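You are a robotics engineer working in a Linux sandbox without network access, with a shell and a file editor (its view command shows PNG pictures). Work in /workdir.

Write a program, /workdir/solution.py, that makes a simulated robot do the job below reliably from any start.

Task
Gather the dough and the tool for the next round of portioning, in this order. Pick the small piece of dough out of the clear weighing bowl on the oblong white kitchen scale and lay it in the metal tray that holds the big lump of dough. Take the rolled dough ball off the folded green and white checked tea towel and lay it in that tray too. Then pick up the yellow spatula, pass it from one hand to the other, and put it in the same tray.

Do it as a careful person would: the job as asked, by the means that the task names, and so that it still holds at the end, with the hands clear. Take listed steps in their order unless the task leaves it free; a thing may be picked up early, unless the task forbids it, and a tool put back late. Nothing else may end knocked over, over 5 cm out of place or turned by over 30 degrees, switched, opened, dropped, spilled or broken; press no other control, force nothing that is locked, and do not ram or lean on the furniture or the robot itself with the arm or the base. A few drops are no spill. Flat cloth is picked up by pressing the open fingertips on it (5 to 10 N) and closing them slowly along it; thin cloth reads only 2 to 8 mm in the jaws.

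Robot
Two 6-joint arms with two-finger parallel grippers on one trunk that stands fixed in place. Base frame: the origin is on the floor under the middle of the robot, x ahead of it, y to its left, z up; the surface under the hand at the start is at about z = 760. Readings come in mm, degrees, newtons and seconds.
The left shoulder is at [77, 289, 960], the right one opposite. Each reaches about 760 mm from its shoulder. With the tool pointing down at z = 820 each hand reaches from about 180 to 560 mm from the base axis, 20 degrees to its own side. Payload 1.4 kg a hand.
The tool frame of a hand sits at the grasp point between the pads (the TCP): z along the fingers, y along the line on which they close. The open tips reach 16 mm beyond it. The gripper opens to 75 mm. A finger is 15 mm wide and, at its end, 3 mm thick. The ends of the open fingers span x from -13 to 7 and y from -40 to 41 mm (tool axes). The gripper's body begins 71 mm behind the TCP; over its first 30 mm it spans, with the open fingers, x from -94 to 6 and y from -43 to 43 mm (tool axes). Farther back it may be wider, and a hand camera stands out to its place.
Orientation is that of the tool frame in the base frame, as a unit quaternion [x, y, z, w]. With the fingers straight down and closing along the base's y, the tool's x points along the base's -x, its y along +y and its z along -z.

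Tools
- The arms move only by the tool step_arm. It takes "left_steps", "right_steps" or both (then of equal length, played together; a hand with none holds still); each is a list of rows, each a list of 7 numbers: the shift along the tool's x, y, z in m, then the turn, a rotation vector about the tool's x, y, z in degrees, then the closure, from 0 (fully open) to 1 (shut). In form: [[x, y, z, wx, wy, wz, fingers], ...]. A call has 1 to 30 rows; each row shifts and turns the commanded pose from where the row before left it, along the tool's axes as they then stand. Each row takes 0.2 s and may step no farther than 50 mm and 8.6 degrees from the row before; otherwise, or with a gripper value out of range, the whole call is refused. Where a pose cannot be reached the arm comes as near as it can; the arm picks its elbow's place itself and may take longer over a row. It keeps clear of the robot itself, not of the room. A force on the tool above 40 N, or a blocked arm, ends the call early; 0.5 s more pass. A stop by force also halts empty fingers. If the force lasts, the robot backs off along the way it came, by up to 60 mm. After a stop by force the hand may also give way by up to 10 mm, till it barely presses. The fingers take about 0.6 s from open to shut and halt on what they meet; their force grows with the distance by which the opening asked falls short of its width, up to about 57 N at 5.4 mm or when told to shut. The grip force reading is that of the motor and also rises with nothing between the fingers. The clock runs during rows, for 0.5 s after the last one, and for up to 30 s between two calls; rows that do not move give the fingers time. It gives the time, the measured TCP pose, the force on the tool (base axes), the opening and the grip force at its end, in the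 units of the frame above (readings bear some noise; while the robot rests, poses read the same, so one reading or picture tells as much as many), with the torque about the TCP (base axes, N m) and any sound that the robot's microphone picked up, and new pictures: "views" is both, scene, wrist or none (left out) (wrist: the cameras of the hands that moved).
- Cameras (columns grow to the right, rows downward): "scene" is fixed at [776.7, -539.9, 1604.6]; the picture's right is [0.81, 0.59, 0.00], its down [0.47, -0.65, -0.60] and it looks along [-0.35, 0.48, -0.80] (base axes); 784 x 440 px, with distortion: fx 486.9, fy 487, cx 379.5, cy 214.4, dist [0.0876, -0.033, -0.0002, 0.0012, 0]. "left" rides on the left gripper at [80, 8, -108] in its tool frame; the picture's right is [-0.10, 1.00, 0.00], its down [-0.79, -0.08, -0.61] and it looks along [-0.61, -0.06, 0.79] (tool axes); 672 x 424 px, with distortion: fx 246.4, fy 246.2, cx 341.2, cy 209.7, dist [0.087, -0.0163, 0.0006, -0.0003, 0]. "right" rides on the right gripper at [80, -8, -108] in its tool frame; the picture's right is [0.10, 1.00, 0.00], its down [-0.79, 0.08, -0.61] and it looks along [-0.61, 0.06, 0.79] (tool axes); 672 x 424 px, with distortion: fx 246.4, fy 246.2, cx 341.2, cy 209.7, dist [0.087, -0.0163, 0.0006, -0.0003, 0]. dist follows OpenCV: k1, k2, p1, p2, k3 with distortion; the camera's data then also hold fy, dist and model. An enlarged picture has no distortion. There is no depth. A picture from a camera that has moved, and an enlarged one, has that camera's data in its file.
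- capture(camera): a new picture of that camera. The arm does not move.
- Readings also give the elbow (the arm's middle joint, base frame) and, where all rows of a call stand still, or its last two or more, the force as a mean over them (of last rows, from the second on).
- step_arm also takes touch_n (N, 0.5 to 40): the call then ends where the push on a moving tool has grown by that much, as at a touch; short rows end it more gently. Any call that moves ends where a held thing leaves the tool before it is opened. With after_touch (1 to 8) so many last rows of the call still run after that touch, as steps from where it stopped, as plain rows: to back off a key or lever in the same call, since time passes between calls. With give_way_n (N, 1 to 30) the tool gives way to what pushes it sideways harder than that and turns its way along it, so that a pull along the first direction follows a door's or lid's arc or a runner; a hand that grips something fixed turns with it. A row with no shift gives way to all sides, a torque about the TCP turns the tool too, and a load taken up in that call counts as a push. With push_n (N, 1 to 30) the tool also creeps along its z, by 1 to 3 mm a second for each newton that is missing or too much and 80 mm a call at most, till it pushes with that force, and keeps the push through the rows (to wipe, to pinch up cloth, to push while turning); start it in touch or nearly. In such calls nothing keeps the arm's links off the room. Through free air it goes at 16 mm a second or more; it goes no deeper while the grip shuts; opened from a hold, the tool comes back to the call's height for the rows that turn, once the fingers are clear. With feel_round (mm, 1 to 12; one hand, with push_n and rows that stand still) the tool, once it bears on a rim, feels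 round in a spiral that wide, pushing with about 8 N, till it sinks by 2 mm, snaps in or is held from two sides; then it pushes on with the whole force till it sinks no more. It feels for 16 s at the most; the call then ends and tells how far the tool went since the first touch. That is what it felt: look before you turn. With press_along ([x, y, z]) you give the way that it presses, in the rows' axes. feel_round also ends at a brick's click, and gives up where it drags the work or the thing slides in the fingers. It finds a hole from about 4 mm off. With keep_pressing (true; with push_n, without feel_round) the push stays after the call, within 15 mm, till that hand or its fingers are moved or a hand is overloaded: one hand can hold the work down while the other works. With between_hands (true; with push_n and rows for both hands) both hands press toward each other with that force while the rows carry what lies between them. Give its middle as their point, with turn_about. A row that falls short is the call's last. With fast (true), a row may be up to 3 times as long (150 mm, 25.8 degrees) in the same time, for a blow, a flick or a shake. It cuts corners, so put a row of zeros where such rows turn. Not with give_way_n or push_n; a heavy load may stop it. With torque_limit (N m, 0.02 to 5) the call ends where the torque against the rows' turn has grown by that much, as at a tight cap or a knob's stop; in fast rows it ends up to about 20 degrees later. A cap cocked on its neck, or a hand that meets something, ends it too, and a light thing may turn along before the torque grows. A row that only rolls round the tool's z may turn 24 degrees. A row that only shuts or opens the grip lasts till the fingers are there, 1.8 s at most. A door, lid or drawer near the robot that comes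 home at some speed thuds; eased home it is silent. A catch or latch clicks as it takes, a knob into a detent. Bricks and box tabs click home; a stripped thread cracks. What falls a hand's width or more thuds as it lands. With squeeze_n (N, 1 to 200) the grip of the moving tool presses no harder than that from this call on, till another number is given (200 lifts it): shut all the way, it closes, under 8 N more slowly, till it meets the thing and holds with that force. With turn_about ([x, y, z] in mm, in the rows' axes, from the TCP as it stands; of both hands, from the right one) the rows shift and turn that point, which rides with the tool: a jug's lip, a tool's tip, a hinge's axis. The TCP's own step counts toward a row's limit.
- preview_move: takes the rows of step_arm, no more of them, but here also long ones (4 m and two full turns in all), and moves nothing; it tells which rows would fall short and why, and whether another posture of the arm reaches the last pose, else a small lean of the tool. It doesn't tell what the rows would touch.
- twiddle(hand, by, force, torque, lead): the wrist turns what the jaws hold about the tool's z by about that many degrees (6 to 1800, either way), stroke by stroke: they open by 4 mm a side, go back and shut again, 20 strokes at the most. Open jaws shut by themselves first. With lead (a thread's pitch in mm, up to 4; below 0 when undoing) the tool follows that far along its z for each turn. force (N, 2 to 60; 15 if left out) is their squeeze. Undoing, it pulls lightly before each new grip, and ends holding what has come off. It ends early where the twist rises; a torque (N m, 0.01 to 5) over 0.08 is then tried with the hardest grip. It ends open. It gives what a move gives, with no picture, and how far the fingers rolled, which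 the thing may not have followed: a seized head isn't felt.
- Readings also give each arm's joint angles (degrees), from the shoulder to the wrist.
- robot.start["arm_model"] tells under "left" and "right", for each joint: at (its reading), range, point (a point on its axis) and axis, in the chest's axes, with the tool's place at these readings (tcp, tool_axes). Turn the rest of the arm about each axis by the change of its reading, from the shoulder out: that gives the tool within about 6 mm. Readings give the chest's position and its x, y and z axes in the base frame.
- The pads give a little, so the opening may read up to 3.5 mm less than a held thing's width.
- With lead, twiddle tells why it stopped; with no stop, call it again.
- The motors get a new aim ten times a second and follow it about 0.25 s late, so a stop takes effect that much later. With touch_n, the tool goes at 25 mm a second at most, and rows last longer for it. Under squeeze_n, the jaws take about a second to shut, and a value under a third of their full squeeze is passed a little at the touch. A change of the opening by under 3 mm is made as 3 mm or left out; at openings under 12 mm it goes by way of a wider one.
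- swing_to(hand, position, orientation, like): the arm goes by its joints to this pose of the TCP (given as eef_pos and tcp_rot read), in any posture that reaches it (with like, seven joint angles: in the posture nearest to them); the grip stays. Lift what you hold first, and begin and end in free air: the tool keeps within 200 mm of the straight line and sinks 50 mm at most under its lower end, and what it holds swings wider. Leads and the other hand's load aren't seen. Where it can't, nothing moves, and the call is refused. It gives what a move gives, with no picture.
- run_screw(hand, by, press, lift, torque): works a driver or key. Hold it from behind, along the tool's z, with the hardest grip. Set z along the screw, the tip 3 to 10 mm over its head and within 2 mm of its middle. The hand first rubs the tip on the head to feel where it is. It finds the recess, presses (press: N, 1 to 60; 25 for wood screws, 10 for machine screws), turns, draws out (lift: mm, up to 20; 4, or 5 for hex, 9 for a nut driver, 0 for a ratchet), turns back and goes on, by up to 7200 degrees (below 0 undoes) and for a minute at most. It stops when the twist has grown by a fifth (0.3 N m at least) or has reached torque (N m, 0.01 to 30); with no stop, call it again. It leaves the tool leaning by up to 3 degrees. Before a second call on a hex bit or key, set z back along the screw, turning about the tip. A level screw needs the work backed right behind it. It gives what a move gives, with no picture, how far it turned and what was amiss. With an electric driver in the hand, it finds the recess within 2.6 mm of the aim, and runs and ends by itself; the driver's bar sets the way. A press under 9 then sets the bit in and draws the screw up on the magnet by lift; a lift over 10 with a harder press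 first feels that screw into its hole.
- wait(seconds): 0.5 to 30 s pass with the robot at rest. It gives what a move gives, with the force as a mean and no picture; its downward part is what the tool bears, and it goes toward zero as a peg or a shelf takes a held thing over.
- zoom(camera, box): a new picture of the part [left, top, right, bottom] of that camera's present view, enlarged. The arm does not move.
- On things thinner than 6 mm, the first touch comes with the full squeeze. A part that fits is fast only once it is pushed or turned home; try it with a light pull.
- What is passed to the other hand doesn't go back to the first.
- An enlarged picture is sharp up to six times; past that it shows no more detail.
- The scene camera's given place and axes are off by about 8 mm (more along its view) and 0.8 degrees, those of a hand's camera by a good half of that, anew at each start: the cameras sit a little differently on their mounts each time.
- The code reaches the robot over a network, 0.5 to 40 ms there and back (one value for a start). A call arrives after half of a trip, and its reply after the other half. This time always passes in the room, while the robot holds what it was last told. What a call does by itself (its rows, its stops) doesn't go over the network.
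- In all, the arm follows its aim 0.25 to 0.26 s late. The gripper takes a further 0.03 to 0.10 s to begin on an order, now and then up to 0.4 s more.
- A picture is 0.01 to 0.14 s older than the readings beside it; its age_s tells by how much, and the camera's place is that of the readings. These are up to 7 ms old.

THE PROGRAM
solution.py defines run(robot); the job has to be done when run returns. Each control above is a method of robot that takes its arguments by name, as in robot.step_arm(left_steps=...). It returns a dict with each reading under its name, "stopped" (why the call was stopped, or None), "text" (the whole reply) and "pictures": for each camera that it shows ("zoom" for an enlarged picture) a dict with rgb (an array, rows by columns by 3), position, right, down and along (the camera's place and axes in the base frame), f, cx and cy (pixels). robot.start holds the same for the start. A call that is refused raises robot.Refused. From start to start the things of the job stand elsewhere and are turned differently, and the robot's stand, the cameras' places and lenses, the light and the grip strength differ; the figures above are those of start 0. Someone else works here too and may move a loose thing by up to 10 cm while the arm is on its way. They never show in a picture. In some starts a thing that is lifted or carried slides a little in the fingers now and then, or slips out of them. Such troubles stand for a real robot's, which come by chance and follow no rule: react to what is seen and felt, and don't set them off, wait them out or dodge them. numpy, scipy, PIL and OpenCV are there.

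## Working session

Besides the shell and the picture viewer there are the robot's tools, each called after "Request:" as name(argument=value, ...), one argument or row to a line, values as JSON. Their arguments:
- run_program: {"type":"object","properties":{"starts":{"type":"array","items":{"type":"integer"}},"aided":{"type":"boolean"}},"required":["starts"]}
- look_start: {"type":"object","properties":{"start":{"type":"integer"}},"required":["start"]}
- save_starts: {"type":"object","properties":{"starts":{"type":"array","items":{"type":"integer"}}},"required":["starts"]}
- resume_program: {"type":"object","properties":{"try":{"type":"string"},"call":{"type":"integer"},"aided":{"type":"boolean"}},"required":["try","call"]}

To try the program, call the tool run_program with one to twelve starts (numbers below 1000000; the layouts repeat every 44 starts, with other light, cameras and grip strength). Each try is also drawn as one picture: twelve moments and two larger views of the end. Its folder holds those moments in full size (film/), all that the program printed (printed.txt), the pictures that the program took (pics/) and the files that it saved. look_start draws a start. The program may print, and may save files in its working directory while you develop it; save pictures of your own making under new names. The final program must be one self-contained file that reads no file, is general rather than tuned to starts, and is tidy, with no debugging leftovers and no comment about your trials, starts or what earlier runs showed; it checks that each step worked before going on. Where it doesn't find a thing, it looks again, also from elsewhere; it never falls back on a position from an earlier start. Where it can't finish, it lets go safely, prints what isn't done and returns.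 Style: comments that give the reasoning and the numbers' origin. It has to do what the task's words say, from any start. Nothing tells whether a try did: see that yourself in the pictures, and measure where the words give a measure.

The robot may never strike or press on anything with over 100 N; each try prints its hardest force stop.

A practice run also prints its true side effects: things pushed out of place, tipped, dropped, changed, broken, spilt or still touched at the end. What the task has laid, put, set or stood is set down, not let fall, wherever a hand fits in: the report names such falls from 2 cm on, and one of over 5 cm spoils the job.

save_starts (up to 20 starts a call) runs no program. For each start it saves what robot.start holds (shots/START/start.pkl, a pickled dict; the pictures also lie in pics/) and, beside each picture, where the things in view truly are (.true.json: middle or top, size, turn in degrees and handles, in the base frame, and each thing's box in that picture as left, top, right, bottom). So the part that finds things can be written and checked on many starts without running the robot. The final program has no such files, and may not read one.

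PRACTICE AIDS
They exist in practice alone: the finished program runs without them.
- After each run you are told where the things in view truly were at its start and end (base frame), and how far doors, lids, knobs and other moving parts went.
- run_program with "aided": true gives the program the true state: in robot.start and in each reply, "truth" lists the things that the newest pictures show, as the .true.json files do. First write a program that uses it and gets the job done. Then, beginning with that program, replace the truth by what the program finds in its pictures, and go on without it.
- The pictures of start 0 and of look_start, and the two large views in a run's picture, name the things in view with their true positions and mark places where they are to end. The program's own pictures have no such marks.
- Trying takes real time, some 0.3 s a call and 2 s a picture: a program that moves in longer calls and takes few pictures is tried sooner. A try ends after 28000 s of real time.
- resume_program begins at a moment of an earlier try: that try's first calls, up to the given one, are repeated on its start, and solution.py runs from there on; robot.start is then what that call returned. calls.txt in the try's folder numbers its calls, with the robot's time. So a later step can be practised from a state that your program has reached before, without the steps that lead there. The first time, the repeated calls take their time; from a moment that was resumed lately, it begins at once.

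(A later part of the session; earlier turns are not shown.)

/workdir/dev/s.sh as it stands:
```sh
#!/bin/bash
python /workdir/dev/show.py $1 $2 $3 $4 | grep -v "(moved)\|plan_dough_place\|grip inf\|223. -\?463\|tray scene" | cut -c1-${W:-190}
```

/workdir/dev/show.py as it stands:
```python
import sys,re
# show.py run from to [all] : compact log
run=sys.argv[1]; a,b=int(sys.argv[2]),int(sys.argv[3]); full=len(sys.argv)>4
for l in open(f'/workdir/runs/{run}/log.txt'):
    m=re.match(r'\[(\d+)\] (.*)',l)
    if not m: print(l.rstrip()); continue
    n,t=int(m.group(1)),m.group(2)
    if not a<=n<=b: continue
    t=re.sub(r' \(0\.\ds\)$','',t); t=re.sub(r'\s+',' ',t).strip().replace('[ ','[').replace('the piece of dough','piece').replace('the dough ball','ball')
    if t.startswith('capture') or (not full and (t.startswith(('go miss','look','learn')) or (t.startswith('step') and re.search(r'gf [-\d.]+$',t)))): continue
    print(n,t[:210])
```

```bash
cd /workdir; dev/s.sh 043_start78 14 34 | grep -v "left \[" | head -30; echo ...; dev/s.sh 043_start78 50 100 | grep -v "left \[" | cut -c1-170| head -40
```

```text
18 fit tray right reach 125 -> [413.5 -292.1 84.5] 0.23
18 fit tray right reach 125 -> [533.5 -292.1 47.5] 0.26
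18 fit tray right reach 125 -> [602.5 -275.1 46. ] 0.42
18 fit bowl scene reach 85 -> [218.2 -720.8 170.5] 0.54 [('weighing bowl', [243.0, -707.0, 833.0], 171.0)]
18 plan_pass left give [1.8 -1.4 14. ] take [33.5 -0. -8.6] meet [400. 60. 930.] (1.1s)
21 fit bowl scene reach 100 -> [219.2 -720.8 170. ] 0.56 [('weighing bowl', [243.0, -707.0, 833.0], 171.0)]
21 plan_dough_grip 0.1 right [267.1 -705.3 822.5] tilt 0 q [-67. 56. 54. 63. 3. -10.] radius 13.0 focus [0. 0. 0.] crowd 0.0 open 40
22 travel right [270. -663.7 1010. ] tilt 10 q [-64. 34. 49. 80. 4. 4.] miss [-0.3 0.9 -1.7]
23 spot piece right True mark 28 used True [268.2 -671.1 813.5] err [-19.8 20.9 1.5] size 14.4 slim 1.63
23 plan_dough_grip 8.3 right [268.8 -674.3 825.3] tilt 10 q [-67. 53. 60. 68. -3. -54.] radius 11.3 focus [-14.4 -0.1 0. ] crowd 1.7 open 47 (2.0s)
23 plan_bowl_turn 8.3 [208.6 -692.7 170. ] (25.5s)
23 plan_dough_grip 8.3 right [268.8 -674.3 825.3] tilt 10 q [-67. 53. 60. 68. -3. -54.] radius 11.3 focus [-14.4 -0.1 0. ] crowd 1.7 open 47 (1.7s)
24 travel right [258.1 -655.2 935.3] tilt 9 q [-67. 42. 54. 84. -3. -53.] miss [-1.9 3. -2.9]
26 spot piece right True mark 28 used True [277.4 -674.1 811.1] err [-10.6 17.9 -0.9] size 15.0 slim 1.64
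28 spot piece right True mark 29 used True [286. -671.3 813.5] err [-2. 20.7 1.5] size 14.6 slim 1.69
30 spot piece right True mark 29 used True [286.6 -673.5 813. ] err [-1.4 18.5 1. ] size 14.7 slim 1.63
31 settle right miss [-0.4 -1.9 -0. ] rot [-0.5 -0.1 -0.1]
...
54 spot piece right True mark 30 used True [354.8 -525.7 773.5] err [-13.2 17.3 1.5] size 13.7 slim 1.30
54 deliver piece done (32.4s)
54 plan_dough_grip 5.7 right [150.2 -441.6 795.4] tilt 9 q [-70. 14. 140. 30. 5. -7.] radius 13.0 focus [0. 0. 0.] crowd 0.0 open 40
55 travel right [153. -499.4 1010. ] tilt 0 q [-63. -8. 103. 78. 4. 59.] miss [-1.1 -0. -1.1]
56 spot ball right True mark None used False [156.3 -418.6 785.5] err [-20.7 12.4 -0.5]
57 travel right [277.5 -401.4 1050. ] tilt 10 q [-41. -13. 98. 78. 6. -44.] miss [0.7 -1.1 -0.9]
58 spot ball right True mark None used False [156.1 -439.6 785.5] err [-20.9 -8.6 -0.5]
59 travel right [214.3 -483.9 960. ] tilt 0 q [-55. 0. 107. 67. 5. 6.] miss [-1.4 2.3 0.2]
60 spot ball right True mark None used False [159.4 -436.1 785.5] err [-17.6 -5.1 -0.5]
63 withdraw
64 spot ball scene True mark None used False [152.5 -436.8 785.5] err [-24.5 -5.8 -0.5]
64 plan_dough_grip 5.5 right [153.1 -438.1 794.4] tilt 12 q [-63. 16. 139. 34. 5. -1.] radius 13.0 focus [0. 0. 0.] crowd 0.2 open 40
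65 travel right [214.3 -483.9 1010. ] tilt 0 q [-54. -1. 97. 78. 4. 6.] miss [1. -0.2 -0.2]
66 spot ball right True mark None used False [158. -437.7 785.5] err [-19. -6.7 -0.5]
67 travel right [267.8 -420. 1050. ] tilt 10 q [-44. -13. 99. 79. 7. -45.] miss [-0.9 2.3 -0.9]
68 spot ball right True mark None used False [155.8 -437.6 785.5] err [-21.2 -6.6 -0.5]
69 travel right [214.3 -483.9 960. ] tilt 0 q [-54. -1. 109. 66. 4. 6.] miss [-2.5 0.3 -1.4]
70 spot ball right True mark None used False [158.9 -436.6 785.5] err [-18.1 -5.6 -0.5]
73 withdraw
74 spot ball scene True mark None used False [151.8 -436.6 785.5] err [-25.2 -5.6 -0.5]
74 plan_dough_grip 5.3 right [152.4 -437.9 794.4] tilt 12 q [-63. 16. 140. 33. 5. -1.] radius 13.0 focus [0. 0. 0.] crowd 0.0 open 40
75 travel right [214.3 -483.9 1010. ] tilt 0 q [-54. -1. 98. 77. 4. 6.] miss [0.2 0.5 -0.2]
76 spot ball right True mark None used False [157.2 -437.4 785.5] err [-19.8 -6.4 -0.5]
77 travel right [267.8 -420. 1050. ] tilt 10 q [-44. -13. 99. 78. 6. -45.] miss [-1. 0.1 -2.3]
78 spot ball right True mark None used False [155.1 -437.5 785.5] err [-21.9 -6.5 -0.5]
79 travel right [214.3 -483.9 960. ] tilt 0 q [-54. -1. 109. 66. 4. 6.] miss [-0.3 1.2 -1.3]
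80 spot ball right True mark None used False [158. -436.4 785.5] err [-19. -5.4 -0.5]
83 withdraw
84 spot ball scene True mark None used False [151. -436.3 785.5] err [-26. -5.3 -0.5]
84 plan_dough_grip 6.0 right [153.2 -438.5 795.4] tilt 13 q [-57. 16. 139. 33. 0. -3.] radius 13.0 focus [0. 0. 0.] crowd 0.0 open 40
85 travel right [161.4 -517.5 1010. ] tilt 0 q [-61. -5. 102. 77. 4. 58.] miss [1.6 2.2 -1.3]
86 spot ball right True mark None used False [157.6 -436.2 785.5] err [-19.4 -5.2 -0.5]
87 travel right [267.8 -420. 1050. ] tilt 10 q [-44. -14. 100. 78. 6. -45.] miss [-2.2 1.6 -1.8]
88 spot ball right True mark None used False [154.5 -437.5 785.5] err [-22.5 -6.5 -0.5]
89 travel right [214.3 -483.9 960. ] tilt 0 q [-54. -1. 110. 65. 4. 5.] miss [-0.7 -1.4 -0.1]
90 spot ball right True mark None used False [157.9 -436.1 785.5] err [-19.1 -5.1 -0.5]
93 withdraw
94 spot ball scene True mark None used False [150.8 -435.9 785.5] err [-26.2 -4.9 -0.5]
94 plan_dough_grip 5.5 right [151.7 -437.5 794.3] tilt 15 q [-60. 19. 137. 34. 4. 1.] radius 13.0 focus [0. 0. 0.] crowd 0.2 open 40
95 travel right [161.4 -517.5 1010. ] tilt 0 q [-61. -5. 103. 77. 4. 58.] miss [0.4 -0.2 0.6]
```

```bash
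cd /workdir; ls; ls src dev | head -100; wc -l src/*.py; ls runs | tail -15
```

```text
dev
pics
runs
shots
solution.py
src
src_bak1
src_bak2
src_bak3
start0
dev:
__pycache__
an1.py
an2.py
an3.py
an4.py
an5.py
an6.py
at.sh
ba.py
ba_19_left.txt
ba_19_right.txt
ba_24_left.txt
ba_24_right.txt
ba_31_left.txt
ba_31_right.txt
build.py
camerr.py
capt.py
cmd2.py
cmd3.py
cmdtrack.py
col.py
core.py
crop.py
e1.py
ed.py
exp1.py
exp2.py
exp3.py
exp4.py
exp5.py
fitmodel.py
fitmodel2.py
fric.py
fric2.py
k0.py
kin.py
m1.png
m2.png
mont.py
montage.py
moved.pkl
mv.py
p1.py
pic.py
replay.py
s.sh
search.py
show.py
t1.py
t_beam.py
t_blob.py
t_cal.py
t_data.py
t_direct.py
t_far.py
t_far2.py
t_first.py
t_first2.py
t_geo.py
t_grips.py
t_grips2.py
t_guard.py
t_guard2.py
t_held.py
t_hist.py
t_marks.py
t_moved.py
t_moves.py
t_near.py
t_pinch.py
t_plan.py
t_press.py
t_q.py
t_q2.py
t_rim.py
t_rimreach.py
t_slide.py
t_slips.py
t_spat.py
t_spplan.py
t_still.py
t_stroke.py
t_take.py
t_tip.py
t_tip2.py
t_track.py
t_veil.py
t_x.py
tab.py
truecam.py
variant.txt
warm.py
wrap.py
x_fault.py
x_grip.py
x_grip2.py
x_resume.py
x_squeeze.py
   181 src/a_base.py
   150 src/b_view.py
   224 src/c_calib.py
   165 src/d_find.py
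   125 src/e_eyes.py
   330 src/f_move.py
   280 src/g_plan.py
   193 src/h_bench.py
   543 src/i_job.py
  2191 total
040_start83
041_start76
042_start76
043_start29
043_start30
043_start32
043_start33
043_start35
043_start36
043_start38
043_start49
043_start51
043_start61
043_start69
043_start78
```

```bash
cd /workdir; cat src/a_base.py src/b_view.py src/c_calib.py
```

```text
"""Gather the dough and the spatula in the work tray.

Lengths are in mm and angles in degrees, in the base frame unless said otherwise. A pose is a
pair (position, rotation matrix); where noted, both may be stacks of many poses.
"""
import itertools

import cv2
import numpy as np
from scipy import ndimage
from scipy.linalg import block_diag
from scipy.optimize import least_squares
from scipy.spatial import cKDTree
from scipy.spatial.transform import Rotation

TABLE = 760.0
TRAY_FLOOR, TOWEL, SCALE, BOWL_FLOOR = TABLE + 2, TABLE + 14, TABLE + 31, TABLE + 42
DOUGH_MIDDLE = 11.5                    # a ball's or a piece's middle above what it lies on
SIDE = {"left": 1.0, "right": -1.0}
OTHER = {"left": "right", "right": "left"}
X, Y, Z = np.eye(3)
DOWN = np.diag([-1.0, 1.0, -1.0])


class Trouble(Exception):
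    """A step did not work out; the message says how."""


# ---------------------------------------------------------------- geometry

def turn(axis, degrees):
    """Rotation matrix about an axis; a stack of them for an array of angles."""
    return Rotation.from_rotvec(np.multiply.outer(degrees, axis), degrees=True).as_matrix()


def inverse(rot):
    return np.swapaxes(rot, -1, -2)


def rotated(rot, vector):
    return np.einsum("...ij,...j->...i", rot, vector)


def placed(pose, points):
    """Points given in the frame of a pose (or of each of a stack), in the base frame."""
    return pose[0][..., None, :] + points @ inverse(pose[1])


def chained(a, b):
    """The pose b, given in the frame of a, in the base frame."""
    return a[0] + rotated(a[1], b[0]), a[1] @ b[1]


def undone(pose):
    return -rotated(inverse(pose[1]), pose[0]), inverse(pose[1])


def unit(v):
    return v / np.linalg.norm(v, axis=-1, keepdims=True)


def combinations(*values):
    """One flat array for each argument, together running through all combinations."""
    return [a.ravel() for a in np.meshgrid(*values, indexing="ij")]


def sin(degrees):
    return np.sin(np.radians(degrees))


def cos(degrees):
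    return np.cos(np.radians(degrees))


def atan2(y, x):
    return np.degrees(np.arctan2(y, x))


CIRCLE = turn(Z, np.arange(0.0, 360, 10)) @ X


# ---------------------------------------------------------------- the arm's kinematics
# The lengths and ranges are those of robot.start["arm_model"]. The six joints are counted
# alike for both arms: azimuth, shoulder, elbow, and the wrist's pitch, yaw and roll.

UPPER_ARM, FOREARM, WRIST_LINK = 264.0, 252.24, 74.0
STRAIGHT = 13.76                       # the elbow's reading with the arm stretched out
TCP_FROM_WRIST = np.array([44.0, 0.0, 166.3])
# Some degrees inside the ranges. The elbow stays 13 degrees bent, which costs 3 mm of reach:
# any straighter, and the few mm by which the command leads the tool are out of reach.
LOWEST = np.array([-140.0, -80.0, STRAIGHT + 13, -84.0, -82.0, -113.0])
HIGHEST = np.array([140.0, 110.0, 165.0, 84.0, 82.0, 113.0])


def arm_base(hand):
    return np.array([60.0, 300.0 * SIDE[hand], 960.0])


def joints_read(reply, hand):
    q = np.delete(reply[hand + "_joint angles"], 2)
    return (q - [0, 0, 0, 0, 90, 0]) * [-SIDE[hand], 1, 1, 1, SIDE[hand], SIDE[hand]]


def forward_kinematics(hand, q):
    azimuth, shoulder, elbow, bend, yaw, roll = np.moveaxis(q, -1, 0)
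    forearm, pitch = shoulder + elbow - STRAIGHT, shoulder + elbow + bend - 180
    out = 20 + UPPER_ARM * sin(shoulder) + FOREARM * sin(forearm) - WRIST_LINK * sin(pitch)
    up = UPPER_ARM * cos(shoulder) + FOREARM * cos(forearm) - WRIST_LINK * cos(pitch)
    wrist = arm_base(hand) + np.stack([out * cos(azimuth), out * sin(azimuth), up], -1)
    rot = turn(Z, azimuth) @ turn(Y, pitch) @ turn(X, yaw) @ turn(Z, roll) @ DOWN
    return wrist + rot @ TCP_FROM_WRIST, rot


def inverse_kinematics(hand, pose):
    """Elbow-up joints for a pose or a stack; beyond reach the elbow comes out straight."""
    x, y, z = np.moveaxis(pose[0] - pose[1] @ TCP_FROM_WRIST - arm_base(hand), -1, 0)
    azimuth = atan2(y, x)
    rot = turn(Z, -azimuth) @ pose[1] @ DOWN
    pitch = atan2(rot[..., 0, 2], rot[..., 2, 2])
    yaw = atan2(-rot[..., 1, 2], np.hypot(rot[..., 1, 0], rot[..., 1, 1]))
    roll = atan2(rot[..., 1, 0], rot[..., 1, 1])
    out, up = np.hypot(x, y) - 20 + WRIST_LINK * sin(pitch), z + WRIST_LINK * cos(pitch)
    cosine = (out ** 2 + up ** 2 - UPPER_ARM ** 2 - FOREARM ** 2) / (2 * UPPER_ARM * FOREARM)
    knee = np.degrees(np.arccos(np.clip(cosine, -1, 1)))
    shoulder = atan2(out, up) - atan2(FOREARM * sin(knee), UPPER_ARM + FOREARM * cos(knee))
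    elbow = knee + STRAIGHT
    return np.stack([azimuth, shoulder, elbow, pitch - shoulder - elbow + 180, yaw, roll], -1)


def spare_travel(q):
    """How far the joint nearest to its limit still is from it; below 0 is out of range."""
    return np.minimum(q - LOWEST, HIGHEST - q).min(-1)


def gravity_torques(q):
    """N m on shoulder, elbow and wrist pitch, for links of 1.3 and 0.9 kg and a 1.5 kg hand."""
    wrist = -1.55 * sin(q[..., 1] + q[..., 2] + q[..., 3] - 180)
    elbow = wrist + 4.85 * sin(q[..., 1] + q[..., 2] - STRAIGHT)
    none = 0 * wrist
    return np.stack([none, elbow + 7.9 * sin(q[..., 1]), elbow, wrist, none, none], -1)


def pointing(hand, place, tilt=0.0, lean=0.0, roll=0.0):
    """Fingers down at a place, then tilted away from the arm's base, leant aside and rolled."""
    x, y, _ = np.moveaxis(place - arm_base(hand), -1, 0)
    return turn(Z, atan2(y, x)) @ turn(Y, -tilt) @ turn(X, lean) @ turn(Z, roll) @ DOWN


# ---------------------------------------------------------------- the hand's shape
# In the tool frame, from the description of the gripper and from pictures of it.

OPEN = 75.0
TIP = 16.0


def block(x, y, z, step=9):
    """Points at most a step apart on the faces of a box, given by its three spans."""
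    axes = [np.linspace(a, b, int(np.ceil((b - a) / step)) + 1) for a, b in (x, y, z)]
    points = np.column_stack(combinations(*axes))
    return points[(points[:, :, None] == np.array([x, y, z])).any((1, 2))]


def finger(opening, sign):
    """A finger is a wedge: its edge on the camera's side is straight, the other slants."""
    slices = []
    for z in (TIP, 12, *range(7, -69, -6)):
        back = np.interp(z, [-52, -37, TIP], [-92, -50, -4])
        thickness = np.interp(z, [-55, -10, TIP], [25, 7, 2.6])
        slices.append(block((back, 6.5), (opening / 2, opening / 2 + thickness), (z, z)))
    return np.vstack(slices) * [1, sign, 1]


PALM = block((-94, 6), (-43, 43), (-88, -64))
MOTOR = block((-73, -15), (-29, 29), (-180, -88))
STALK = block((-15, 80), (-13, 13), (-124, -114))
CAMERA = [87, 0, -117.5] + block((-11, 11), (-20, 20), (-9, 9)) @ turn(Y, 37.5)


def hand_parts(opening):
    return [finger(opening, 1), finger(opening, -1), PALM, MOTOR, STALK, CAMERA]


# ---------------------------------------------------------------- pictures

def white_of(rgb):
    """The camera's colour cast, from the bright, nearly grey pixels of table, floor and trays."""
    pixels = rgb.reshape(-1, 3).astype(np.float32)
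    high, low = pixels.max(1), pixels.min(1)
    grey = pixels[(high > 80) & (high < 245) & (high - low < 0.22 * high)]
    return np.median(grey / grey.mean(1, keepdims=True), 0) if len(grey) else np.ones(3, "f")


def camera_pose(picture):
    axes = np.column_stack([picture["right"], picture["down"], picture["along"]])
    return np.array(picture["position"], float), Rotation.from_matrix(axes).as_matrix()


class View:
    """A picture sorted by colour, with its camera's name and pose and the arm's joints."""

    def __init__(self, camera, joints, picture, white):
        self.camera, self.joints, self.pose = camera, joints, camera_pose(picture)
        self.spots, self.paired = [], {}       # what may be a landmark, and which one it is
        self.f = picture["f"]
        self.lens = np.array([[self.f, 0, picture["cx"]],
                              [0, picture.get("fy") or self.f, picture["cy"]], [0, 0, 1]])
        self.distortion = np.array(picture.get("dist", np.zeros(5)), float)
        rgb = cv2.GaussianBlur(picture["rgb"] / (255 * white), (0, 0), 0.7).astype(np.float32)
        self.grey = rgb.mean(2)
        self.hue, self.saturation, value = cv2.split(cv2.cvtColor(rgb, cv2.COLOR_RGB2HSV))
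        # After white balance dough has a hue of 42-50, the spatula 56-62, the towel's checks
        # 120-135, and wood under 35. Dough has a saturation of 0.45 and its reflections half
        # of that. The others vary with glare, so they end where they lose a share of their own.
        lit = value > 0.13
        warmth = self.warmth = self.saturation * (lit & (self.hue > 35) & (self.hue < 70))
        lemon = cv2.GaussianBlur(warmth ** 2 * (self.hue - 53.5), (0, 0), 2) > 0
        self.dough = ndimage.binary_opening(~lemon & (warmth > 0.27), np.ones((3, 3)))
        self.yellow = lemon & (warmth > np.maximum(0.25, 0.55 * ndimage.maximum_filter(warmth, 7)))
        green = self.saturation * (lit & (abs(self.hue - 125) < 22))
        self.green = green > np.maximum(0.2, 0.7 * ndimage.maximum_filter(green, 15))
        self.hidden = np.ones_like(lit)        # the picture's border and what the hands cover
        self.hidden[2:-2, 2:-2] = False
        self.veiled = np.zeros_like(lit)       # where the bowl's wall may be in the way

    def rays(self, pixels):
        """Unit rays in the camera's frame through pixels (column, row)."""
        flat = cv2.undistortPoints(np.reshape(pixels, (-1, 1, 2)).astype(float),
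                                   self.lens, self.distortion)[:, 0]
        return unit(np.column_stack([flat, np.ones(len(flat))]))

    def on_level(self, rays, z):
        """Where rays meet the level z. Those that never do end far away."""
        rays = rays @ self.pose[1].T
        return self.pose[0] + rays * ((z - self.pose[0][2]) / np.minimum(rays[..., 2:], -0.01))

    def pixels(self, points):
        """Where points show. Those behind the camera come out far off the picture."""
        local = (points - self.pose[0]) @ self.pose[1]
        flat = local[..., :2] / np.maximum(local[..., 2:], 0.3 * abs(local[..., :2]).sum(
            -1, keepdims=True) + 1e-6)
        r2 = np.minimum((flat ** 2).sum(-1, keepdims=True), 3.0)
        flat = flat * (1 + self.distortion[0] * r2 + self.distortion[1] * r2 ** 2)
        return flat * self.lens.diagonal()[:2] + self.lens[:2, 2]

    def sample(self, image, points, outside=0.0):
        """An image's values where points show."""
        columns, rows = np.moveaxis(self.pixels(points), -1, 0)
        return ndimage.map_coordinates(image.astype(np.float32), [rows, columns], order=1,
                                       cval=outside)

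    def shows(self, points):
        return self.sample(self.hidden, points, outside=1.0) < 0.5

    def cover(self, mask, points):
        """Mark what a convex body covers."""
        points = points[(points - self.pose[0]) @ self.pose[1][:, 2] > 10]
        if len(points):
            hull = cv2.convexHull(self.pixels(points).astype("i"))
            cv2.fillConvexPoly(mask.view(np.uint8), hull, 1)
            cv2.polylines(mask.view(np.uint8), [hull], True, 1, thickness=3)

    def unveil(self, points):
        """Look for dough among points of the bowl, whose wall pales it and whose rim cuts it."""
        self.cover(self.veiled, points)
        pale = self.warmth > np.maximum(0.085, 0.5 * ndimage.maximum_filter(self.warmth, 5))
        pale = ndimage.binary_opening(pale & self.veiled & ~self.yellow, np.ones((3, 3)))
        self.dough = self.dough & ~self.veiled | ndimage.binary_closing(pale, np.ones((3, 3)), 6)


class Spot:
    """Something seen in a picture: its kind and the ray through its middle."""

    def __init__(self, kind, view, ray):
        self.kind, self.view, self.ray = kind, view, ray
        self.radius, self.slimness, self.whole = 1.0, 1.0, True

    def at(self, level):
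        return self.view.on_level(self.ray, level)

    def size(self, level):
        """The radius in mm that it has if it lies at that level."""
        return self.radius * np.linalg.norm(self.at(level) - self.view.pose[0])

    def miss(self, points):
        """By how much its ray misses points."""
        origin, rot = self.view.pose
        return np.linalg.norm(np.cross(points - origin, rot @ self.ray), axis=-1)


class Blob(Spot):
    """A patch of one colour, with its radius as an angle and its shape."""

    def __init__(self, kind, view, where, cutting):
        rays = view.rays(np.column_stack(where[::-1]))
        weight = rays[:, 2] ** 3                 # a pixel's solid angle, times f squared
        super().__init__(kind, view, unit(weight @ rays))
        self.radius = np.sqrt(weight.sum() / np.pi) / view.f
        off = rays - np.outer(rays @ self.ray, self.ray)
        spread, axes = np.linalg.eigh((off.T * weight) @ off / weight.sum())
        short, long = 2 * np.sqrt(spread[1:] + 1e-9)     # the half axes of an ellipse like it
        self.slimness, self.focus = long / short, axes[:, 2] * np.sqrt(long ** 2 - short ** 2)
        self.cut = cutting[where].any()
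        self.whole = self.radius ** 2 > 0.92 * short * long and not self.cut

    def spheroid(self, level):
        """Its shape as a spheroid that lies level: the short radius and the way to a focus."""
        near, far = self.view.on_level(self.ray + np.outer([-0.1, 0.1], self.focus), level)
        return self.size(level) / np.sqrt(self.slimness), 5 * (far - near)


def patches(mask, least):
    labels, _ = ndimage.label(mask)
    found = ndimage.value_indices(labels, ignore_value=0).values()
    return [where for where in found if len(where[0]) >= least]


def dough_blobs(view):
    """The patches of dough; the packets' yellows are redder, paler or stronger."""
    return [Blob("dough", view, where, view.hidden)
            for where in patches(ndimage.binary_fill_holes(view.dough), 30)
            if view.veiled[where].all() or 41 < np.median(view.hue[where]) < 51
            and 0.3 < np.median(view.saturation[where]) < 0.58]


def towel_checks(view):
    """The towel's dark squares, about 20 mm wide."""
    cutting = view.hidden | ndimage.binary_dilation(view.dough | view.yellow, iterations=3)
    blobs = [Blob("check", view, where, cutting)
             for where in patches(ndimage.binary_opening(view.green), 20)]
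    return [b for b in blobs if b.slimness < 2.2 and 6 < b.size(TOWEL) < 15]


# ---------------------------------------------------------------- calibration
# A hand lies some degrees and up to 20 mm from where it is read, and the cameras sit askew.
# A Kalman filter estimates these errors together with the places of landmarks (bits of dough,
# the towel's checks, the spatula's ends): every picture that shows some of them improves both.

GATE = 14.0                            # 99.9 % of the chi-square distribution in two dimensions

# Standard deviations. A camera's turn (3) and shift (3) on its mount come first in both.
SCENE_ERRORS = np.array([0.55] * 3 + [4.5, 4.5, 9.0])
ARM_ERRORS = np.array([0.35] * 3 + [3.0, 3.0, 7.0]
                      + [1.0, 1.0, 1.0, 3.5, 3.5, 3.5]      # joint offsets
                      + [0.0, 0.05, 0.2, 0.2, 0.0, 0.0]     # give, degrees per N m
                      + [0.5, 0.5, 0.0, 10.0, 6.0, 6.0])    # turn and shift of the arm's base
MOUNT, OFFSETS, GIVE, BASE = slice(0, 6), slice(6, 12), slice(12, 18), slice(18, 24)
USUAL_GIVE = np.array([0.0, 0.04, 0.6, 0.25, 0.0, 0.0])
PLAY = np.array([0.13] * 3 + [0.5] * 3)        # how far the gears let a hand stray at one reading
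# What the model leaves out, as a drift for each 100 degrees that the joints travel.
DRIFT = np.r_[np.zeros(6), [0.05] * 3, [0.2] * 3, np.zeros(9), [0.7] * 3]


def small_pose(errors):
    return errors[3:], Rotation.from_rotvec(errors[:3], degrees=True).as_matrix()


def bearings(rays):
    """Two numbers for a ray that stay close to angles in radians all over a wide picture."""
    return 2 * rays[..., :2] / (1 + rays[..., 2:])


def bearings_of(points, camera):
    return bearings(unit((points - camera[0]) @ camera[1]))


def pair_up(expected, cov, seen, allowed):
    """The likeliest pairing of expected bearings (n, 2; covariance cov) with seen ones (m, 2).

    The balls lie in a grid, so the nearest is often the wrong one. Each plausible first pair is
    therefore tried; it narrows down the others, which are then added, the best first.
    """
    n = len(expected)

    def gains(mean, cov, free):
        blocks = cov.reshape(n, 2, n, 2)[range(n), :, range(n)]
        off = seen[None] - mean[:, None]
        chi2 = np.einsum("nmi,nij,nmj->nm", off, np.linalg.inv(blocks + 1e-12 * np.eye(2)), off)
        # The log odds against a stray blob, of which there may be 30 to the steradian.
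        odds = -0.5 * (chi2 + np.linalg.slogdet(blocks)[1][:, None]) - np.log(2 * np.pi * 30)
        return np.where(free & (chi2 < GATE), odds, -np.inf)

    first = gains(expected, cov, allowed)
    pairings, tried = [], set()
    for pair in map(tuple, np.argwhere(first > -np.inf)):
        if pair in tried:
            continue
        mean, left, free, odds, score, pairs = expected, cov, allowed.copy(), first, 0.0, []
        while not pairs or odds[pair] > 0:
            mark, blob = pair
            rows = slice(2 * mark, 2 * mark + 2)
            gain = left[:, rows] @ np.linalg.inv(left[rows, rows])
            mean = mean + (gain @ (seen[blob] - mean[mark])).reshape(n, 2)
            left = left - gain @ left[rows]
            free[mark], free[:, blob] = False, False
            score += odds[pair]
            pairs.append(pair)
            odds = gains(mean, left, free)
            pair = np.unravel_index(odds.argmax(), odds.shape)
        tried.update(pairs)
        pairings.append((score, pairs))
    best, pairs = max(pairings, default=(0.0, []))
    rival = max((score for score, others in pairings
                 if len(set(others) & set(pairs)) < len(others) / 2), default=0.0)
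    return pairs if best > max(rival, 0.0) + 3 else []


def slopes(function, x):
    """The derivatives of a function's result by each entry of x, along a new last axis."""
    value = function(x)
    return np.stack([function(x + step) - value for step in 1e-3 * np.eye(len(x))], -1) / 1e-3


class Calibration:
    PARTS = {"scene": slice(0, 6), "left": slice(6, 30), "right": slice(30, 54)}
    MARKS = 54                         # where the landmarks' places begin in the state

    def __init__(self, start):
        self.state = np.zeros(self.MARKS)
        self.cov = np.diag(np.r_[SCENE_ERRORS, ARM_ERRORS, ARM_ERRORS] ** 2)
        self.last_joints = {hand: joints_read(start, hand) for hand in SIDE}
        self.mount = {name: camera_pose(picture) for name, picture in start["pictures"].items()}
        for hand, q in self.last_joints.items():
            self.mount[hand] = chained(undone(forward_kinematics(hand, q)), self.mount[hand])
        self.kinds, self.sizes, self.blurs = [], [], []      # one entry for each landmark

    @property
    def marks(self):
        return self.state[self.MARKS:].reshape(-1, 3)

    def errors(self, name):
        return self.state[self.PARTS[name]]

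    def doubt(self, hand):
        """How uncertain the wrist's offsets still are, in degrees."""
        return np.sqrt(self.cov.diagonal()[self.PARTS[hand]][OFFSETS][3:].max())

    @staticmethod
    def base_error(hand, errors):
        shift, rot = small_pose(errors[BASE])
        return shift + arm_base(hand) - rot @ arm_base(hand), rot

    @staticmethod
    def joint_error(q, errors):
        return errors[OFFSETS] + (USUAL_GIVE + errors[GIVE]) * gravity_torques(q)

    def true_pose(self, hand, q, errors=None):
        """Where the hand really is when its joints read q."""
        errors = self.errors(hand) if errors is None else errors
        return chained(self.base_error(hand, errors),
                       forward_kinematics(hand, q + self.joint_error(q, errors)))

    def joints_for(self, hand, pose):
        """What the joints read when the hand is really at a pose (or at each of a stack)."""
        errors = self.errors(hand)
        true = inverse_kinematics(hand, chained(undone(self.base_error(hand, errors)), pose))
        return true - self.joint_error(true - self.joint_error(true, errors), errors)

    def mounted(self, name, errors=None):
        """A camera's pose on its hand, or the scene camera's in the room."""
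        errors = self.errors(name) if errors is None else errors
        return chained(self.mount[name], small_pose(errors[MOUNT]))

    def camera(self, view, errors=None):
        if view.camera == "scene":
            return self.mounted("scene", errors)
        return chained(self.true_pose(view.camera, view.joints, errors),
                       self.mounted(view.camera, errors))

    def add_mark(self, spot, level, level_error):
        """Make a landmark of a spot whose level is known; sight() then has to pin it down."""
        self.state = np.r_[self.state, spot.at(level)]
        self.cov = np.pad(self.cov, (0, 3))
        self.cov[-3:, -3:] = np.diag([50.0, 50.0, level_error]) ** 2
        self.kinds.append(spot.kind)
        self.sizes.append(spot.size(level))
        # The middle of a ball shows alike from all sides, that of other things within 1 mm.
        self.blurs.append(0.4 if spot.kind == "dough" and spot.slimness < 1.15 else 1.0)
        return len(self.kinds) - 1

    def forget(self, mark):
        self.kinds[mark] = None

    def plausible(self, jacobian, noise, surprise):
        cov = jacobian @ self.cov @ jacobian.T + noise
        return surprise @ np.linalg.solve(cov, surprise) < GATE * len(surprise) / 2

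    def corrected(self, jacobian, noise, surprise):
        """The Kalman step: the new state and covariance."""
        cov = jacobian @ self.cov @ jacobian.T + noise
        gain = np.linalg.solve(cov, jacobian @ self.cov).T
        return self.state + gain @ surprise, self.cov - gain @ cov @ gain.T

    def expect(self, view, state):
        """The landmarks' bearings, linearised at a state: values, Jacobian and noise."""
        part, marks = self.PARTS[view.camera], state[self.MARKS:].reshape(-1, 3)
        camera, n = self.camera(view, state[part]), len(marks)
        by_errors = slopes(lambda e: bearings_of(marks, self.camera(view, e)).ravel(), state[part])
        by_places = slopes(lambda shift: bearings_of(marks + shift, camera), np.zeros(3))
        jacobian = np.zeros((2 * n, len(state)))
        jacobian[:, part], jacobian[:, self.MARKS:] = by_errors, block_diag(*by_places)
        play = by_errors[:, MOUNT] * PLAY * (view.camera != "scene")
        blur = np.hypot(self.blurs / np.linalg.norm(marks - camera[0], axis=1), 0.4 / view.f)
        expected = bearings_of(marks, camera) + (jacobian @ (self.state - state)).reshape(n, 2)
        return expected, jacobian, play @ play.T + np.diag(np.repeat(blur, 2) ** 2)

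    def sight(self, view, given=None):
        """Take in a view's spots, paired with landmarks as given or else as is likeliest."""
        spots = list(given.values()) if given else [s for s in view.spots if s.whole]
        if not spots or not self.kinds:
            return
        if view.camera != "scene":
            part = np.arange(self.MARKS)[self.PARTS[view.camera]]
            travel = np.linalg.norm(view.joints - self.last_joints[view.camera])
            self.cov[part, part] += DRIFT ** 2 * travel / 100
            self.last_joints[view.camera] = view.joints
        view.pose = self.camera(view)
        away = self.marks - view.pose[0]
        sizes = np.outer(np.linalg.norm(away, axis=1), [s.radius for s in spots])
        allowed = np.array([[s.kind == kind and (kind != "dough" or 0.8 < size / own < 1.25)
                             for s, size in zip(spots, row)]
                            for kind, own, row in zip(self.kinds, self.sizes, sizes)])
        allowed &= (unit(away) @ view.pose[1][:, 2] > 0.3)[:, None]
        seen, state = bearings(np.array([s.ray for s in spots])), self.state
        unsure = view.camera != "scene" and self.doubt(view.camera) > 2.5
        for _ in range(3 if unsure else 2):    # a hand's first picture may be 8 degrees off
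            expected, jacobian, noise = self.expect(view, state)
            pairs = [(mark, i) for i, mark in enumerate(given)] if given else pair_up(
                expected, jacobian @ self.cov @ jacobian.T + noise, seen, allowed)
            # Until a hand's errors are known, balls and checks have to be five to be told
            # apart. The spatula's ends can't be mistaken, so they count three each.
            proof = sum(1 if spots[i].kind in ("dough", "check") else 3 for _, i in pairs)
            if proof < (5 if unsure and not given else 1):
                return
            marks, which = np.array(pairs).T
            rows = (2 * marks[:, None] + [0, 1]).ravel()
            step = jacobian[rows], noise[np.ix_(rows, rows)], (seen[which] - expected[marks]).ravel()
            if given and not self.plausible(*step):
                return
            state, cov = self.corrected(*step)
        self.state, self.cov = state, cov
        view.paired.update({mark: spots[i] for mark, i in pairs})
        view.pose = self.camera(view)

    def sight_own(self, hand, point, ray):
        """Take in the ray on which a hand's camera sees a point of that same hand."""
        def expected(errors):
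            return bearings_of(point, self.mounted(hand, errors))

        jacobian = np.zeros((2, len(self.state)))
        jacobian[:, self.PARTS[hand]] = slopes(expected, self.errors(hand))
        noise = np.eye(2) * 0.003 ** 2         # three quarters of a pixel
        surprise = bearings(ray) - expected(self.errors(hand))
        if self.plausible(jacobian, noise, surprise):
            self.state, self.cov = self.corrected(jacobian, noise, surprise)
```

```bash
cd /workdir; cat src/d_find.py src/e_eyes.py
```

```text
# ---------------------------------------------------------------- the things and their shapes
# Sizes are measured from top-down pictures. A thing that lies level has a "lie": x, y and yaw.

def level_pose(lie, z):
    return np.array([lie[0], lie[1], z]), turn(Z, lie[2])


def own_plane(lie, points):
    """The x and y of points in a level thing's own frame."""
    return ((points[..., :2] - lie[:2]) @ turn(Z, lie[2])[:2, :2]).T


# The spatula's frame: the origin in the middle of its length, x toward the ring, z up.
SPATULA_LEVEL = TABLE + 3.5            # the handle is 7 thick and 11.6 wide
SPATULA_ENDS = np.array([[-91.5, 0, -2.0], [77.5, 0, 0]])     # blade's tip, ring's middle
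SPATULA = np.vstack([block((-91, -17), (-20, 20), (-3.5, 0)), block((-17, 65), (-6, 6), (-3.5, 3.5)),
                     block((65, 91), (-12, 12), (-3.5, 3.5))])


def off_spatula(origin, rays):
    """By how much rays from one origin (all in the spatula's frame) miss it; below 0 they hit."""
    def crossing(z):
        return (origin + rays * (z - origin[2]) / rays[:, 2:]).T[:2]

    def off_box(x, y, start, end, half_width, corner):
        x, y = abs(x - (start + end) / 2) - (end - start) / 2 + corner, abs(y) - half_width + corner
        return np.hypot(x.clip(0), y.clip(0)) + np.maximum(x, y).clip(None, 0) - corner

    misses = []
    for face in (-1, 1):
        x, y = crossing(-2 + 1.3 * face)
        misses.append(off_box(x, y, -91.5, -16.5, 20, np.where(x < -55, 15, 5)))
        misses.append(off_box(*crossing(3.5 * face), -41, 66, 5.8, 0))
        x, y = crossing(1.5 * face)
        misses.append(abs(np.hypot(x - 77.5, y) - 10.4) - 3.1)
    return np.min(misses, 0)


def yellow_outline(view, keep):
    """Rays through the edge of the yellow patches, where keep(rays) holds and nothing cuts them."""
    edge = view.yellow & ~ndimage.binary_erosion(view.yellow)
    rows, columns = np.nonzero(edge & ~ndimage.binary_dilation(view.hidden, iterations=2))
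    if not len(rows):
        return np.zeros((0, 3))
    rays = view.rays(np.column_stack([columns, rows]))
    rays = rays[keep(rays)]
    return rays[::len(rays) // 400 + 1]


def fit_spatula(outlines, guess, play):
    """Fit the spatula to outlines [(view, rays)], near a guess and within play (3 turns, 3 shifts).

    Returns the pose and the share of the outline that it explains.
    """
    def misses(x):
        pose = chained(guess, small_pose(x[:6] * play))
        out = []
        for view, rays in outlines:
            origin, rot = chained(undone(pose), view.pose)
            pixel = np.linalg.norm(origin) / view.f
            out.append(off_spatula(origin, rays @ rot.T) / pixel + 0.7 + 0.25 * x[6])
        return np.concatenate(out)

    def weighed(x, width):
        # The edges of things in front of it fall inside the outline, so big misses count little.
        # Neighbouring pixels err alike, so each counts as a third.
        miss = misses(x)
        return np.r_[np.sign(miss) * width * np.sqrt(np.log1p((miss / width) ** 2)) / 3, x]

    x = np.zeros(7)                    # the last is by how much blur has fattened the patch
    for width in (6.0, 1.0):
        x = least_squares(weighed, x, args=(width,), max_nfev=25, ftol=1e-4).x
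    return chained(guess, small_pose(x[:6] * play)), np.mean(abs(misses(x)) < 2)


def find_spatula(view, level=SPATULA_LEVEL, play=(1, 1, 20, 30, 30, 3)):
    """The pose of the spatula, lying about level, or None."""
    labels, _ = ndimage.label(ndimage.binary_dilation(view.yellow, iterations=2))
    found = ndimage.value_indices(labels * view.yellow, ignore_value=0).values()
    for rows, columns in sorted(found, key=lambda patch: -len(patch[0]))[:2]:
        points = view.on_level(view.rays(np.column_stack([columns, rows])), level)
        middle = points.mean(0)
        axis = np.linalg.svd(points - middle, full_matrices=False)[2][0]
        along = (points - middle) @ axis
        rays = yellow_outline(view, lambda r: np.linalg.norm(
            view.on_level(r, level) - middle, axis=1) < 170)
        if len(rays) < 50 or not 70 < np.ptp(along) < 260:
            continue
        # Either end may be the blade, and either may be hidden.
        fits = [fit_spatula([(view, rays)], (middle + axis * (end - 91 * np.sign(end)),
                                             turn(Z, atan2(axis[1], axis[0]) + flip)), np.array(play))
                for flip in (0, 180)
                for end in (along.min(), along.max())[:1 if np.ptp(along) > 170 else 2]]
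        pose, share = max(fits, key=lambda fit: fit[1])
        if share > 0.75:
            return pose
    return None


class Rim:
    """The outline of a tray's or bowl's rim: a superellipse of some power at some level."""

    def __init__(self, half_length, half_width, power, level):
        self.half, self.power, self.level = np.array([half_length, half_width]), power, level
        angles = np.arange(0, 360, 2.5)
        points = np.array([cos(angles), sin(angles)])
        self.points = (points / self.share(*points)).T
        dx, dy = (np.roll(self.points, 1, 0) - np.roll(self.points, -1, 0)).T
        self.normals = atan2(dx, -dy)
        self.period = 90 if half_length == half_width else 180

    def share(self, x, y):
        """How far out points of its own plane lie: 0 in the middle, 1 at the rim."""
        return (abs(x / self.half[0]) ** self.power
                + abs(y / self.half[1]) ** self.power) ** (1 / self.power)

    def edges(self, views, around, reach):
        """A top-down map (1 mm) of the edges at the rim's level: e ** (2i * their direction)."""
        x, y = np.meshgrid(*[np.arange(-reach, reach + 1.0)] * 2, indexing="ij")
        points = np.stack([x + around[0], y + around[1], 0 * x + self.level], -1)
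        total, count = 0, 0
        for view in views:
            image = np.log(view.sample(view.grey, points) + 0.1)
            gx, gy = (ndimage.gaussian_filter(image, 1.0, order=o) for o in ((1, 0), (0, 1)))
            edge = ndimage.gaussian_filter((gx + 1j * gy) ** 2, 1.3)
            # Faint edges count nearly as much as strong ones; 1 % of brightness per mm is half.
            shown = ndimage.binary_erosion(view.shows(points), iterations=3)
            total, count = total + shown * edge / (abs(edge) + 0.01 ** 2), count + shown
        return total / np.maximum(count, 1)

    def fit(self, views, inside, reach):
        """The lie, within reach of a point, at which most of the rim shows, and how much (0 to 1)."""
        span = int(reach + np.linalg.norm(self.points, axis=1).max()) + 15
        edges = self.edges(views, inside, span)

        def best(image, shifts, yaws):
            scores = []
            for yaw in yaws:
                points = self.points @ turn(Z, yaw)[:2, :2].T
                x, y = np.rint(shifts.T[:, :, None] + points.T[:, None] + span).astype(int)
                agreement = (image[x, y] * np.exp(-2j * np.radians(self.normals + yaw))).real
                scores.append((agreement * abs(agreement) ** 2).mean(1))
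            scores = np.array(scores)
            return [(scores[i, j], shifts[j], yaws[i]) for i, j in enumerate(scores.argmax(1))]

        def square(half, step):
            return np.column_stack(combinations(*[np.arange(-half, half + 0.1, step)] * 2))

        rough = best(ndimage.gaussian_filter(edges, 1.5), square(reach, 4), range(0, self.period, 3))
        fine = [fit for _, shift, yaw in sorted(rough, key=lambda fit: -fit[0])[:6]
                for fit in best(edges, shift + square(4, 1), yaw + np.arange(-1.5, 2, 0.5))]
        score, shift, yaw = max(fine, key=lambda fit: fit[0])
        return np.r_[inside[:2] + shift, yaw], score

    def follow(self, views, lie, reach):
        """Fit it near a lie. Of the yaws that look alike, this gives the nearest."""
        found, score = self.fit(views, lie, reach)
        found[2] -= self.period * round((found[2] - lie[2]) / self.period)
        return found, score


TRAY = Rim(144.0, 144.0, 30, TABLE + 27)
BOWL = Rim(124.0, 90.5, 2.8, TABLE + 104)


# ---------------------------------------------------------------- looking

# The beam that carries the arms overhangs the table.
BEAM_FRONT, BEAM_END, BEAM_TOP = 157.0, 433.0, 853.0
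BEAM = block((-76, BEAM_FRONT), (-BEAM_END, BEAM_END), (787, BEAM_TOP), step=25)


def off_beam(points):
    """How far points are from the beam or the space under it; below 0, how deep they are in."""
    beyond = np.stack([points[..., 0] - BEAM_FRONT, abs(points[..., 1]) - BEAM_END,
                       points[..., 2] - BEAM_TOP], -1)
    return np.linalg.norm(beyond.clip(0), axis=-1) + beyond.max(-1).clip(None, 0)


def behind_beam(cameras, points):
    """Whether the beam hides, or all but hides, each point from each of some places above."""
    away = cameras[:, None] - points
    return off_beam(points + away * (BEAM_TOP - points[:, 2:]) / away[..., 2:]) < 6


def on_towel(spot):
    """Whether green checks show on a ring round a bit of dough."""
    rings = spot.at(TOWEL + DOUGH_MIDDLE) + np.vstack([25 * CIRCLE, 30 * CIRCLE, 35 * CIRCLE])
    return spot.view.sample(spot.view.green, rings).mean() > 0.1


def in_company(spot):
    """Whether a bit of dough is one of several, as are the balls in their tray."""
    place = spot.at(TRAY_FLOOR + DOUGH_MIDDLE)
    return sum(s.kind == "dough" and s.miss(place) < 90 for s in spot.view.spots) >= 3


class Eyes:
    """Takes the pictures and keeps the calibration up to date with them."""

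    def __init__(self, robot, calibration, arms):
        self.robot, self.calibration, self.arms = robot, calibration, arms
        self.white = {name: white_of(p["rgb"]) for name, p in robot.start["pictures"].items()}

    def take(self, camera, picture=None, veil=None):
        """A new view (or one of a picture just taken), not yet used for the calibration."""
        picture = picture or self.robot.capture(camera=camera)["pictures"][camera]
        joints = self.arms[camera].joints if camera in self.arms else None
        view = View(camera, joints, picture, self.white[camera])
        view.pose = self.calibration.camera(view)
        for hand, arm in self.arms.items():
            if camera in (hand, "scene"):
                for part in hand_parts(arm.opening):
                    view.cover(view.hidden, placed(arm.pose, part))
        view.cover(view.hidden, BEAM)
        if veil is not None:
            view.unveil(veil)
        view.spots = dough_blobs(view) + towel_checks(view)
        return view

    def look(self, camera, veil=None):
        view = self.take(camera, veil=veil)
        self.calibration.sight(view)
        return view

    def refreshed(self, views):
        """Earlier views, placed by the calibration as it now stands."""
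        for view in views:
            view.pose = self.calibration.camera(view)
        return views

    def learn(self, view):
        """Use a view of the undisturbed table, and make landmarks of what is new in it."""
        calibration = self.calibration
        view.pose = calibration.camera(view)
        rough = view.camera != "scene" and calibration.doubt(view.camera) > 2.5
        spatula = find_spatula(view, play=(5, 5, 20, 30, 30, 20) if rough else (1, 1, 20, 30, 30, 4))
        if spatula is not None and view.shows(placed(spatula, SPATULA_ENDS)).all():
            rays = unit((placed(spatula, SPATULA_ENDS) - view.pose[0]) @ view.pose[1])
            view.spots += [Spot(kind, view, ray) for kind, ray in zip(("blade", "ring"), rays)]
        calibration.sight(view)
        if view.camera != "scene" and len(view.paired) < 2:
            return
        new = {}
        for spot in view.spots:
            level = self.level_of(spot)
            known = calibration.marks[[kind == spot.kind for kind in calibration.kinds]]
            if spot.whole and level and (spot.miss(known) > 16).all():
                new[calibration.add_mark(spot, *level)] = spot
        if new:
            calibration.sight(view, new)

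    @staticmethod
    def level_of(spot):
        """A spot's level and the doubt in it, if its kind and surroundings tell them."""
        if spot.kind == "check":
            return TOWEL - 6, 2.0       # the cloth's middle lies lower than its folds
        if spot.kind != "dough":
            return SPATULA_LEVEL + SPATULA_ENDS[int(spot.kind == "ring"), 2], 0.8
        level = TRAY_FLOOR + DOUGH_MIDDLE
        if spot.slimness > 1.3 or not 11 < spot.size(level) < 16.5:
            return None
        if on_towel(spot):
            return TOWEL + DOUGH_MIDDLE, 1.5
        return (level, 1.0) if in_company(spot) else None

    def find_fingertips(self, views):
        """Fix the camera's place on its hand by the open fingers, which stay dark in all views."""
        view, hand = views[0], views[0].camera
        brightest = np.max([v.grey / np.percentile(v.grey, 85) for v in views], 0).clip(0, 0.7)
        for sign in (-1, 1):
            view.pose = self.calibration.mounted(hand)
            points = finger(OPEN, sign)
            end = points[points[:, 2] > -12]
            tip = end[end[:, 2] > 5].mean(0)
            # The finger's end as it should look, drawn eight times as fine, and sought 24 px round.
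            corner = view.pixels(tip).astype(int) - [14, 20]
            outline = cv2.convexHull(((view.pixels(end) - corner + 0.5) * 8).astype("i"))
            drawing = cv2.fillConvexPoly(np.ones((256, 224), np.float32), outline, 0)
            drawing = cv2.resize(drawing, (28, 32), interpolation=cv2.INTER_AREA)
            left, top = corner - 24
            window = brightest[top:top + 80, left:left + 76].astype(np.float32)
            match = cv2.matchTemplate(window, drawing, cv2.TM_CCOEFF_NORMED)
            _, likeness, _, best = cv2.minMaxLoc(ndimage.zoom(match, 193 / 49))
            if likeness > 0.8:
                seen = view.rays(view.pixels(tip) + np.array(best) / 4 - 24)[0]
                self.calibration.sight_own(hand, tip, seen)
        self.refreshed(views)
```

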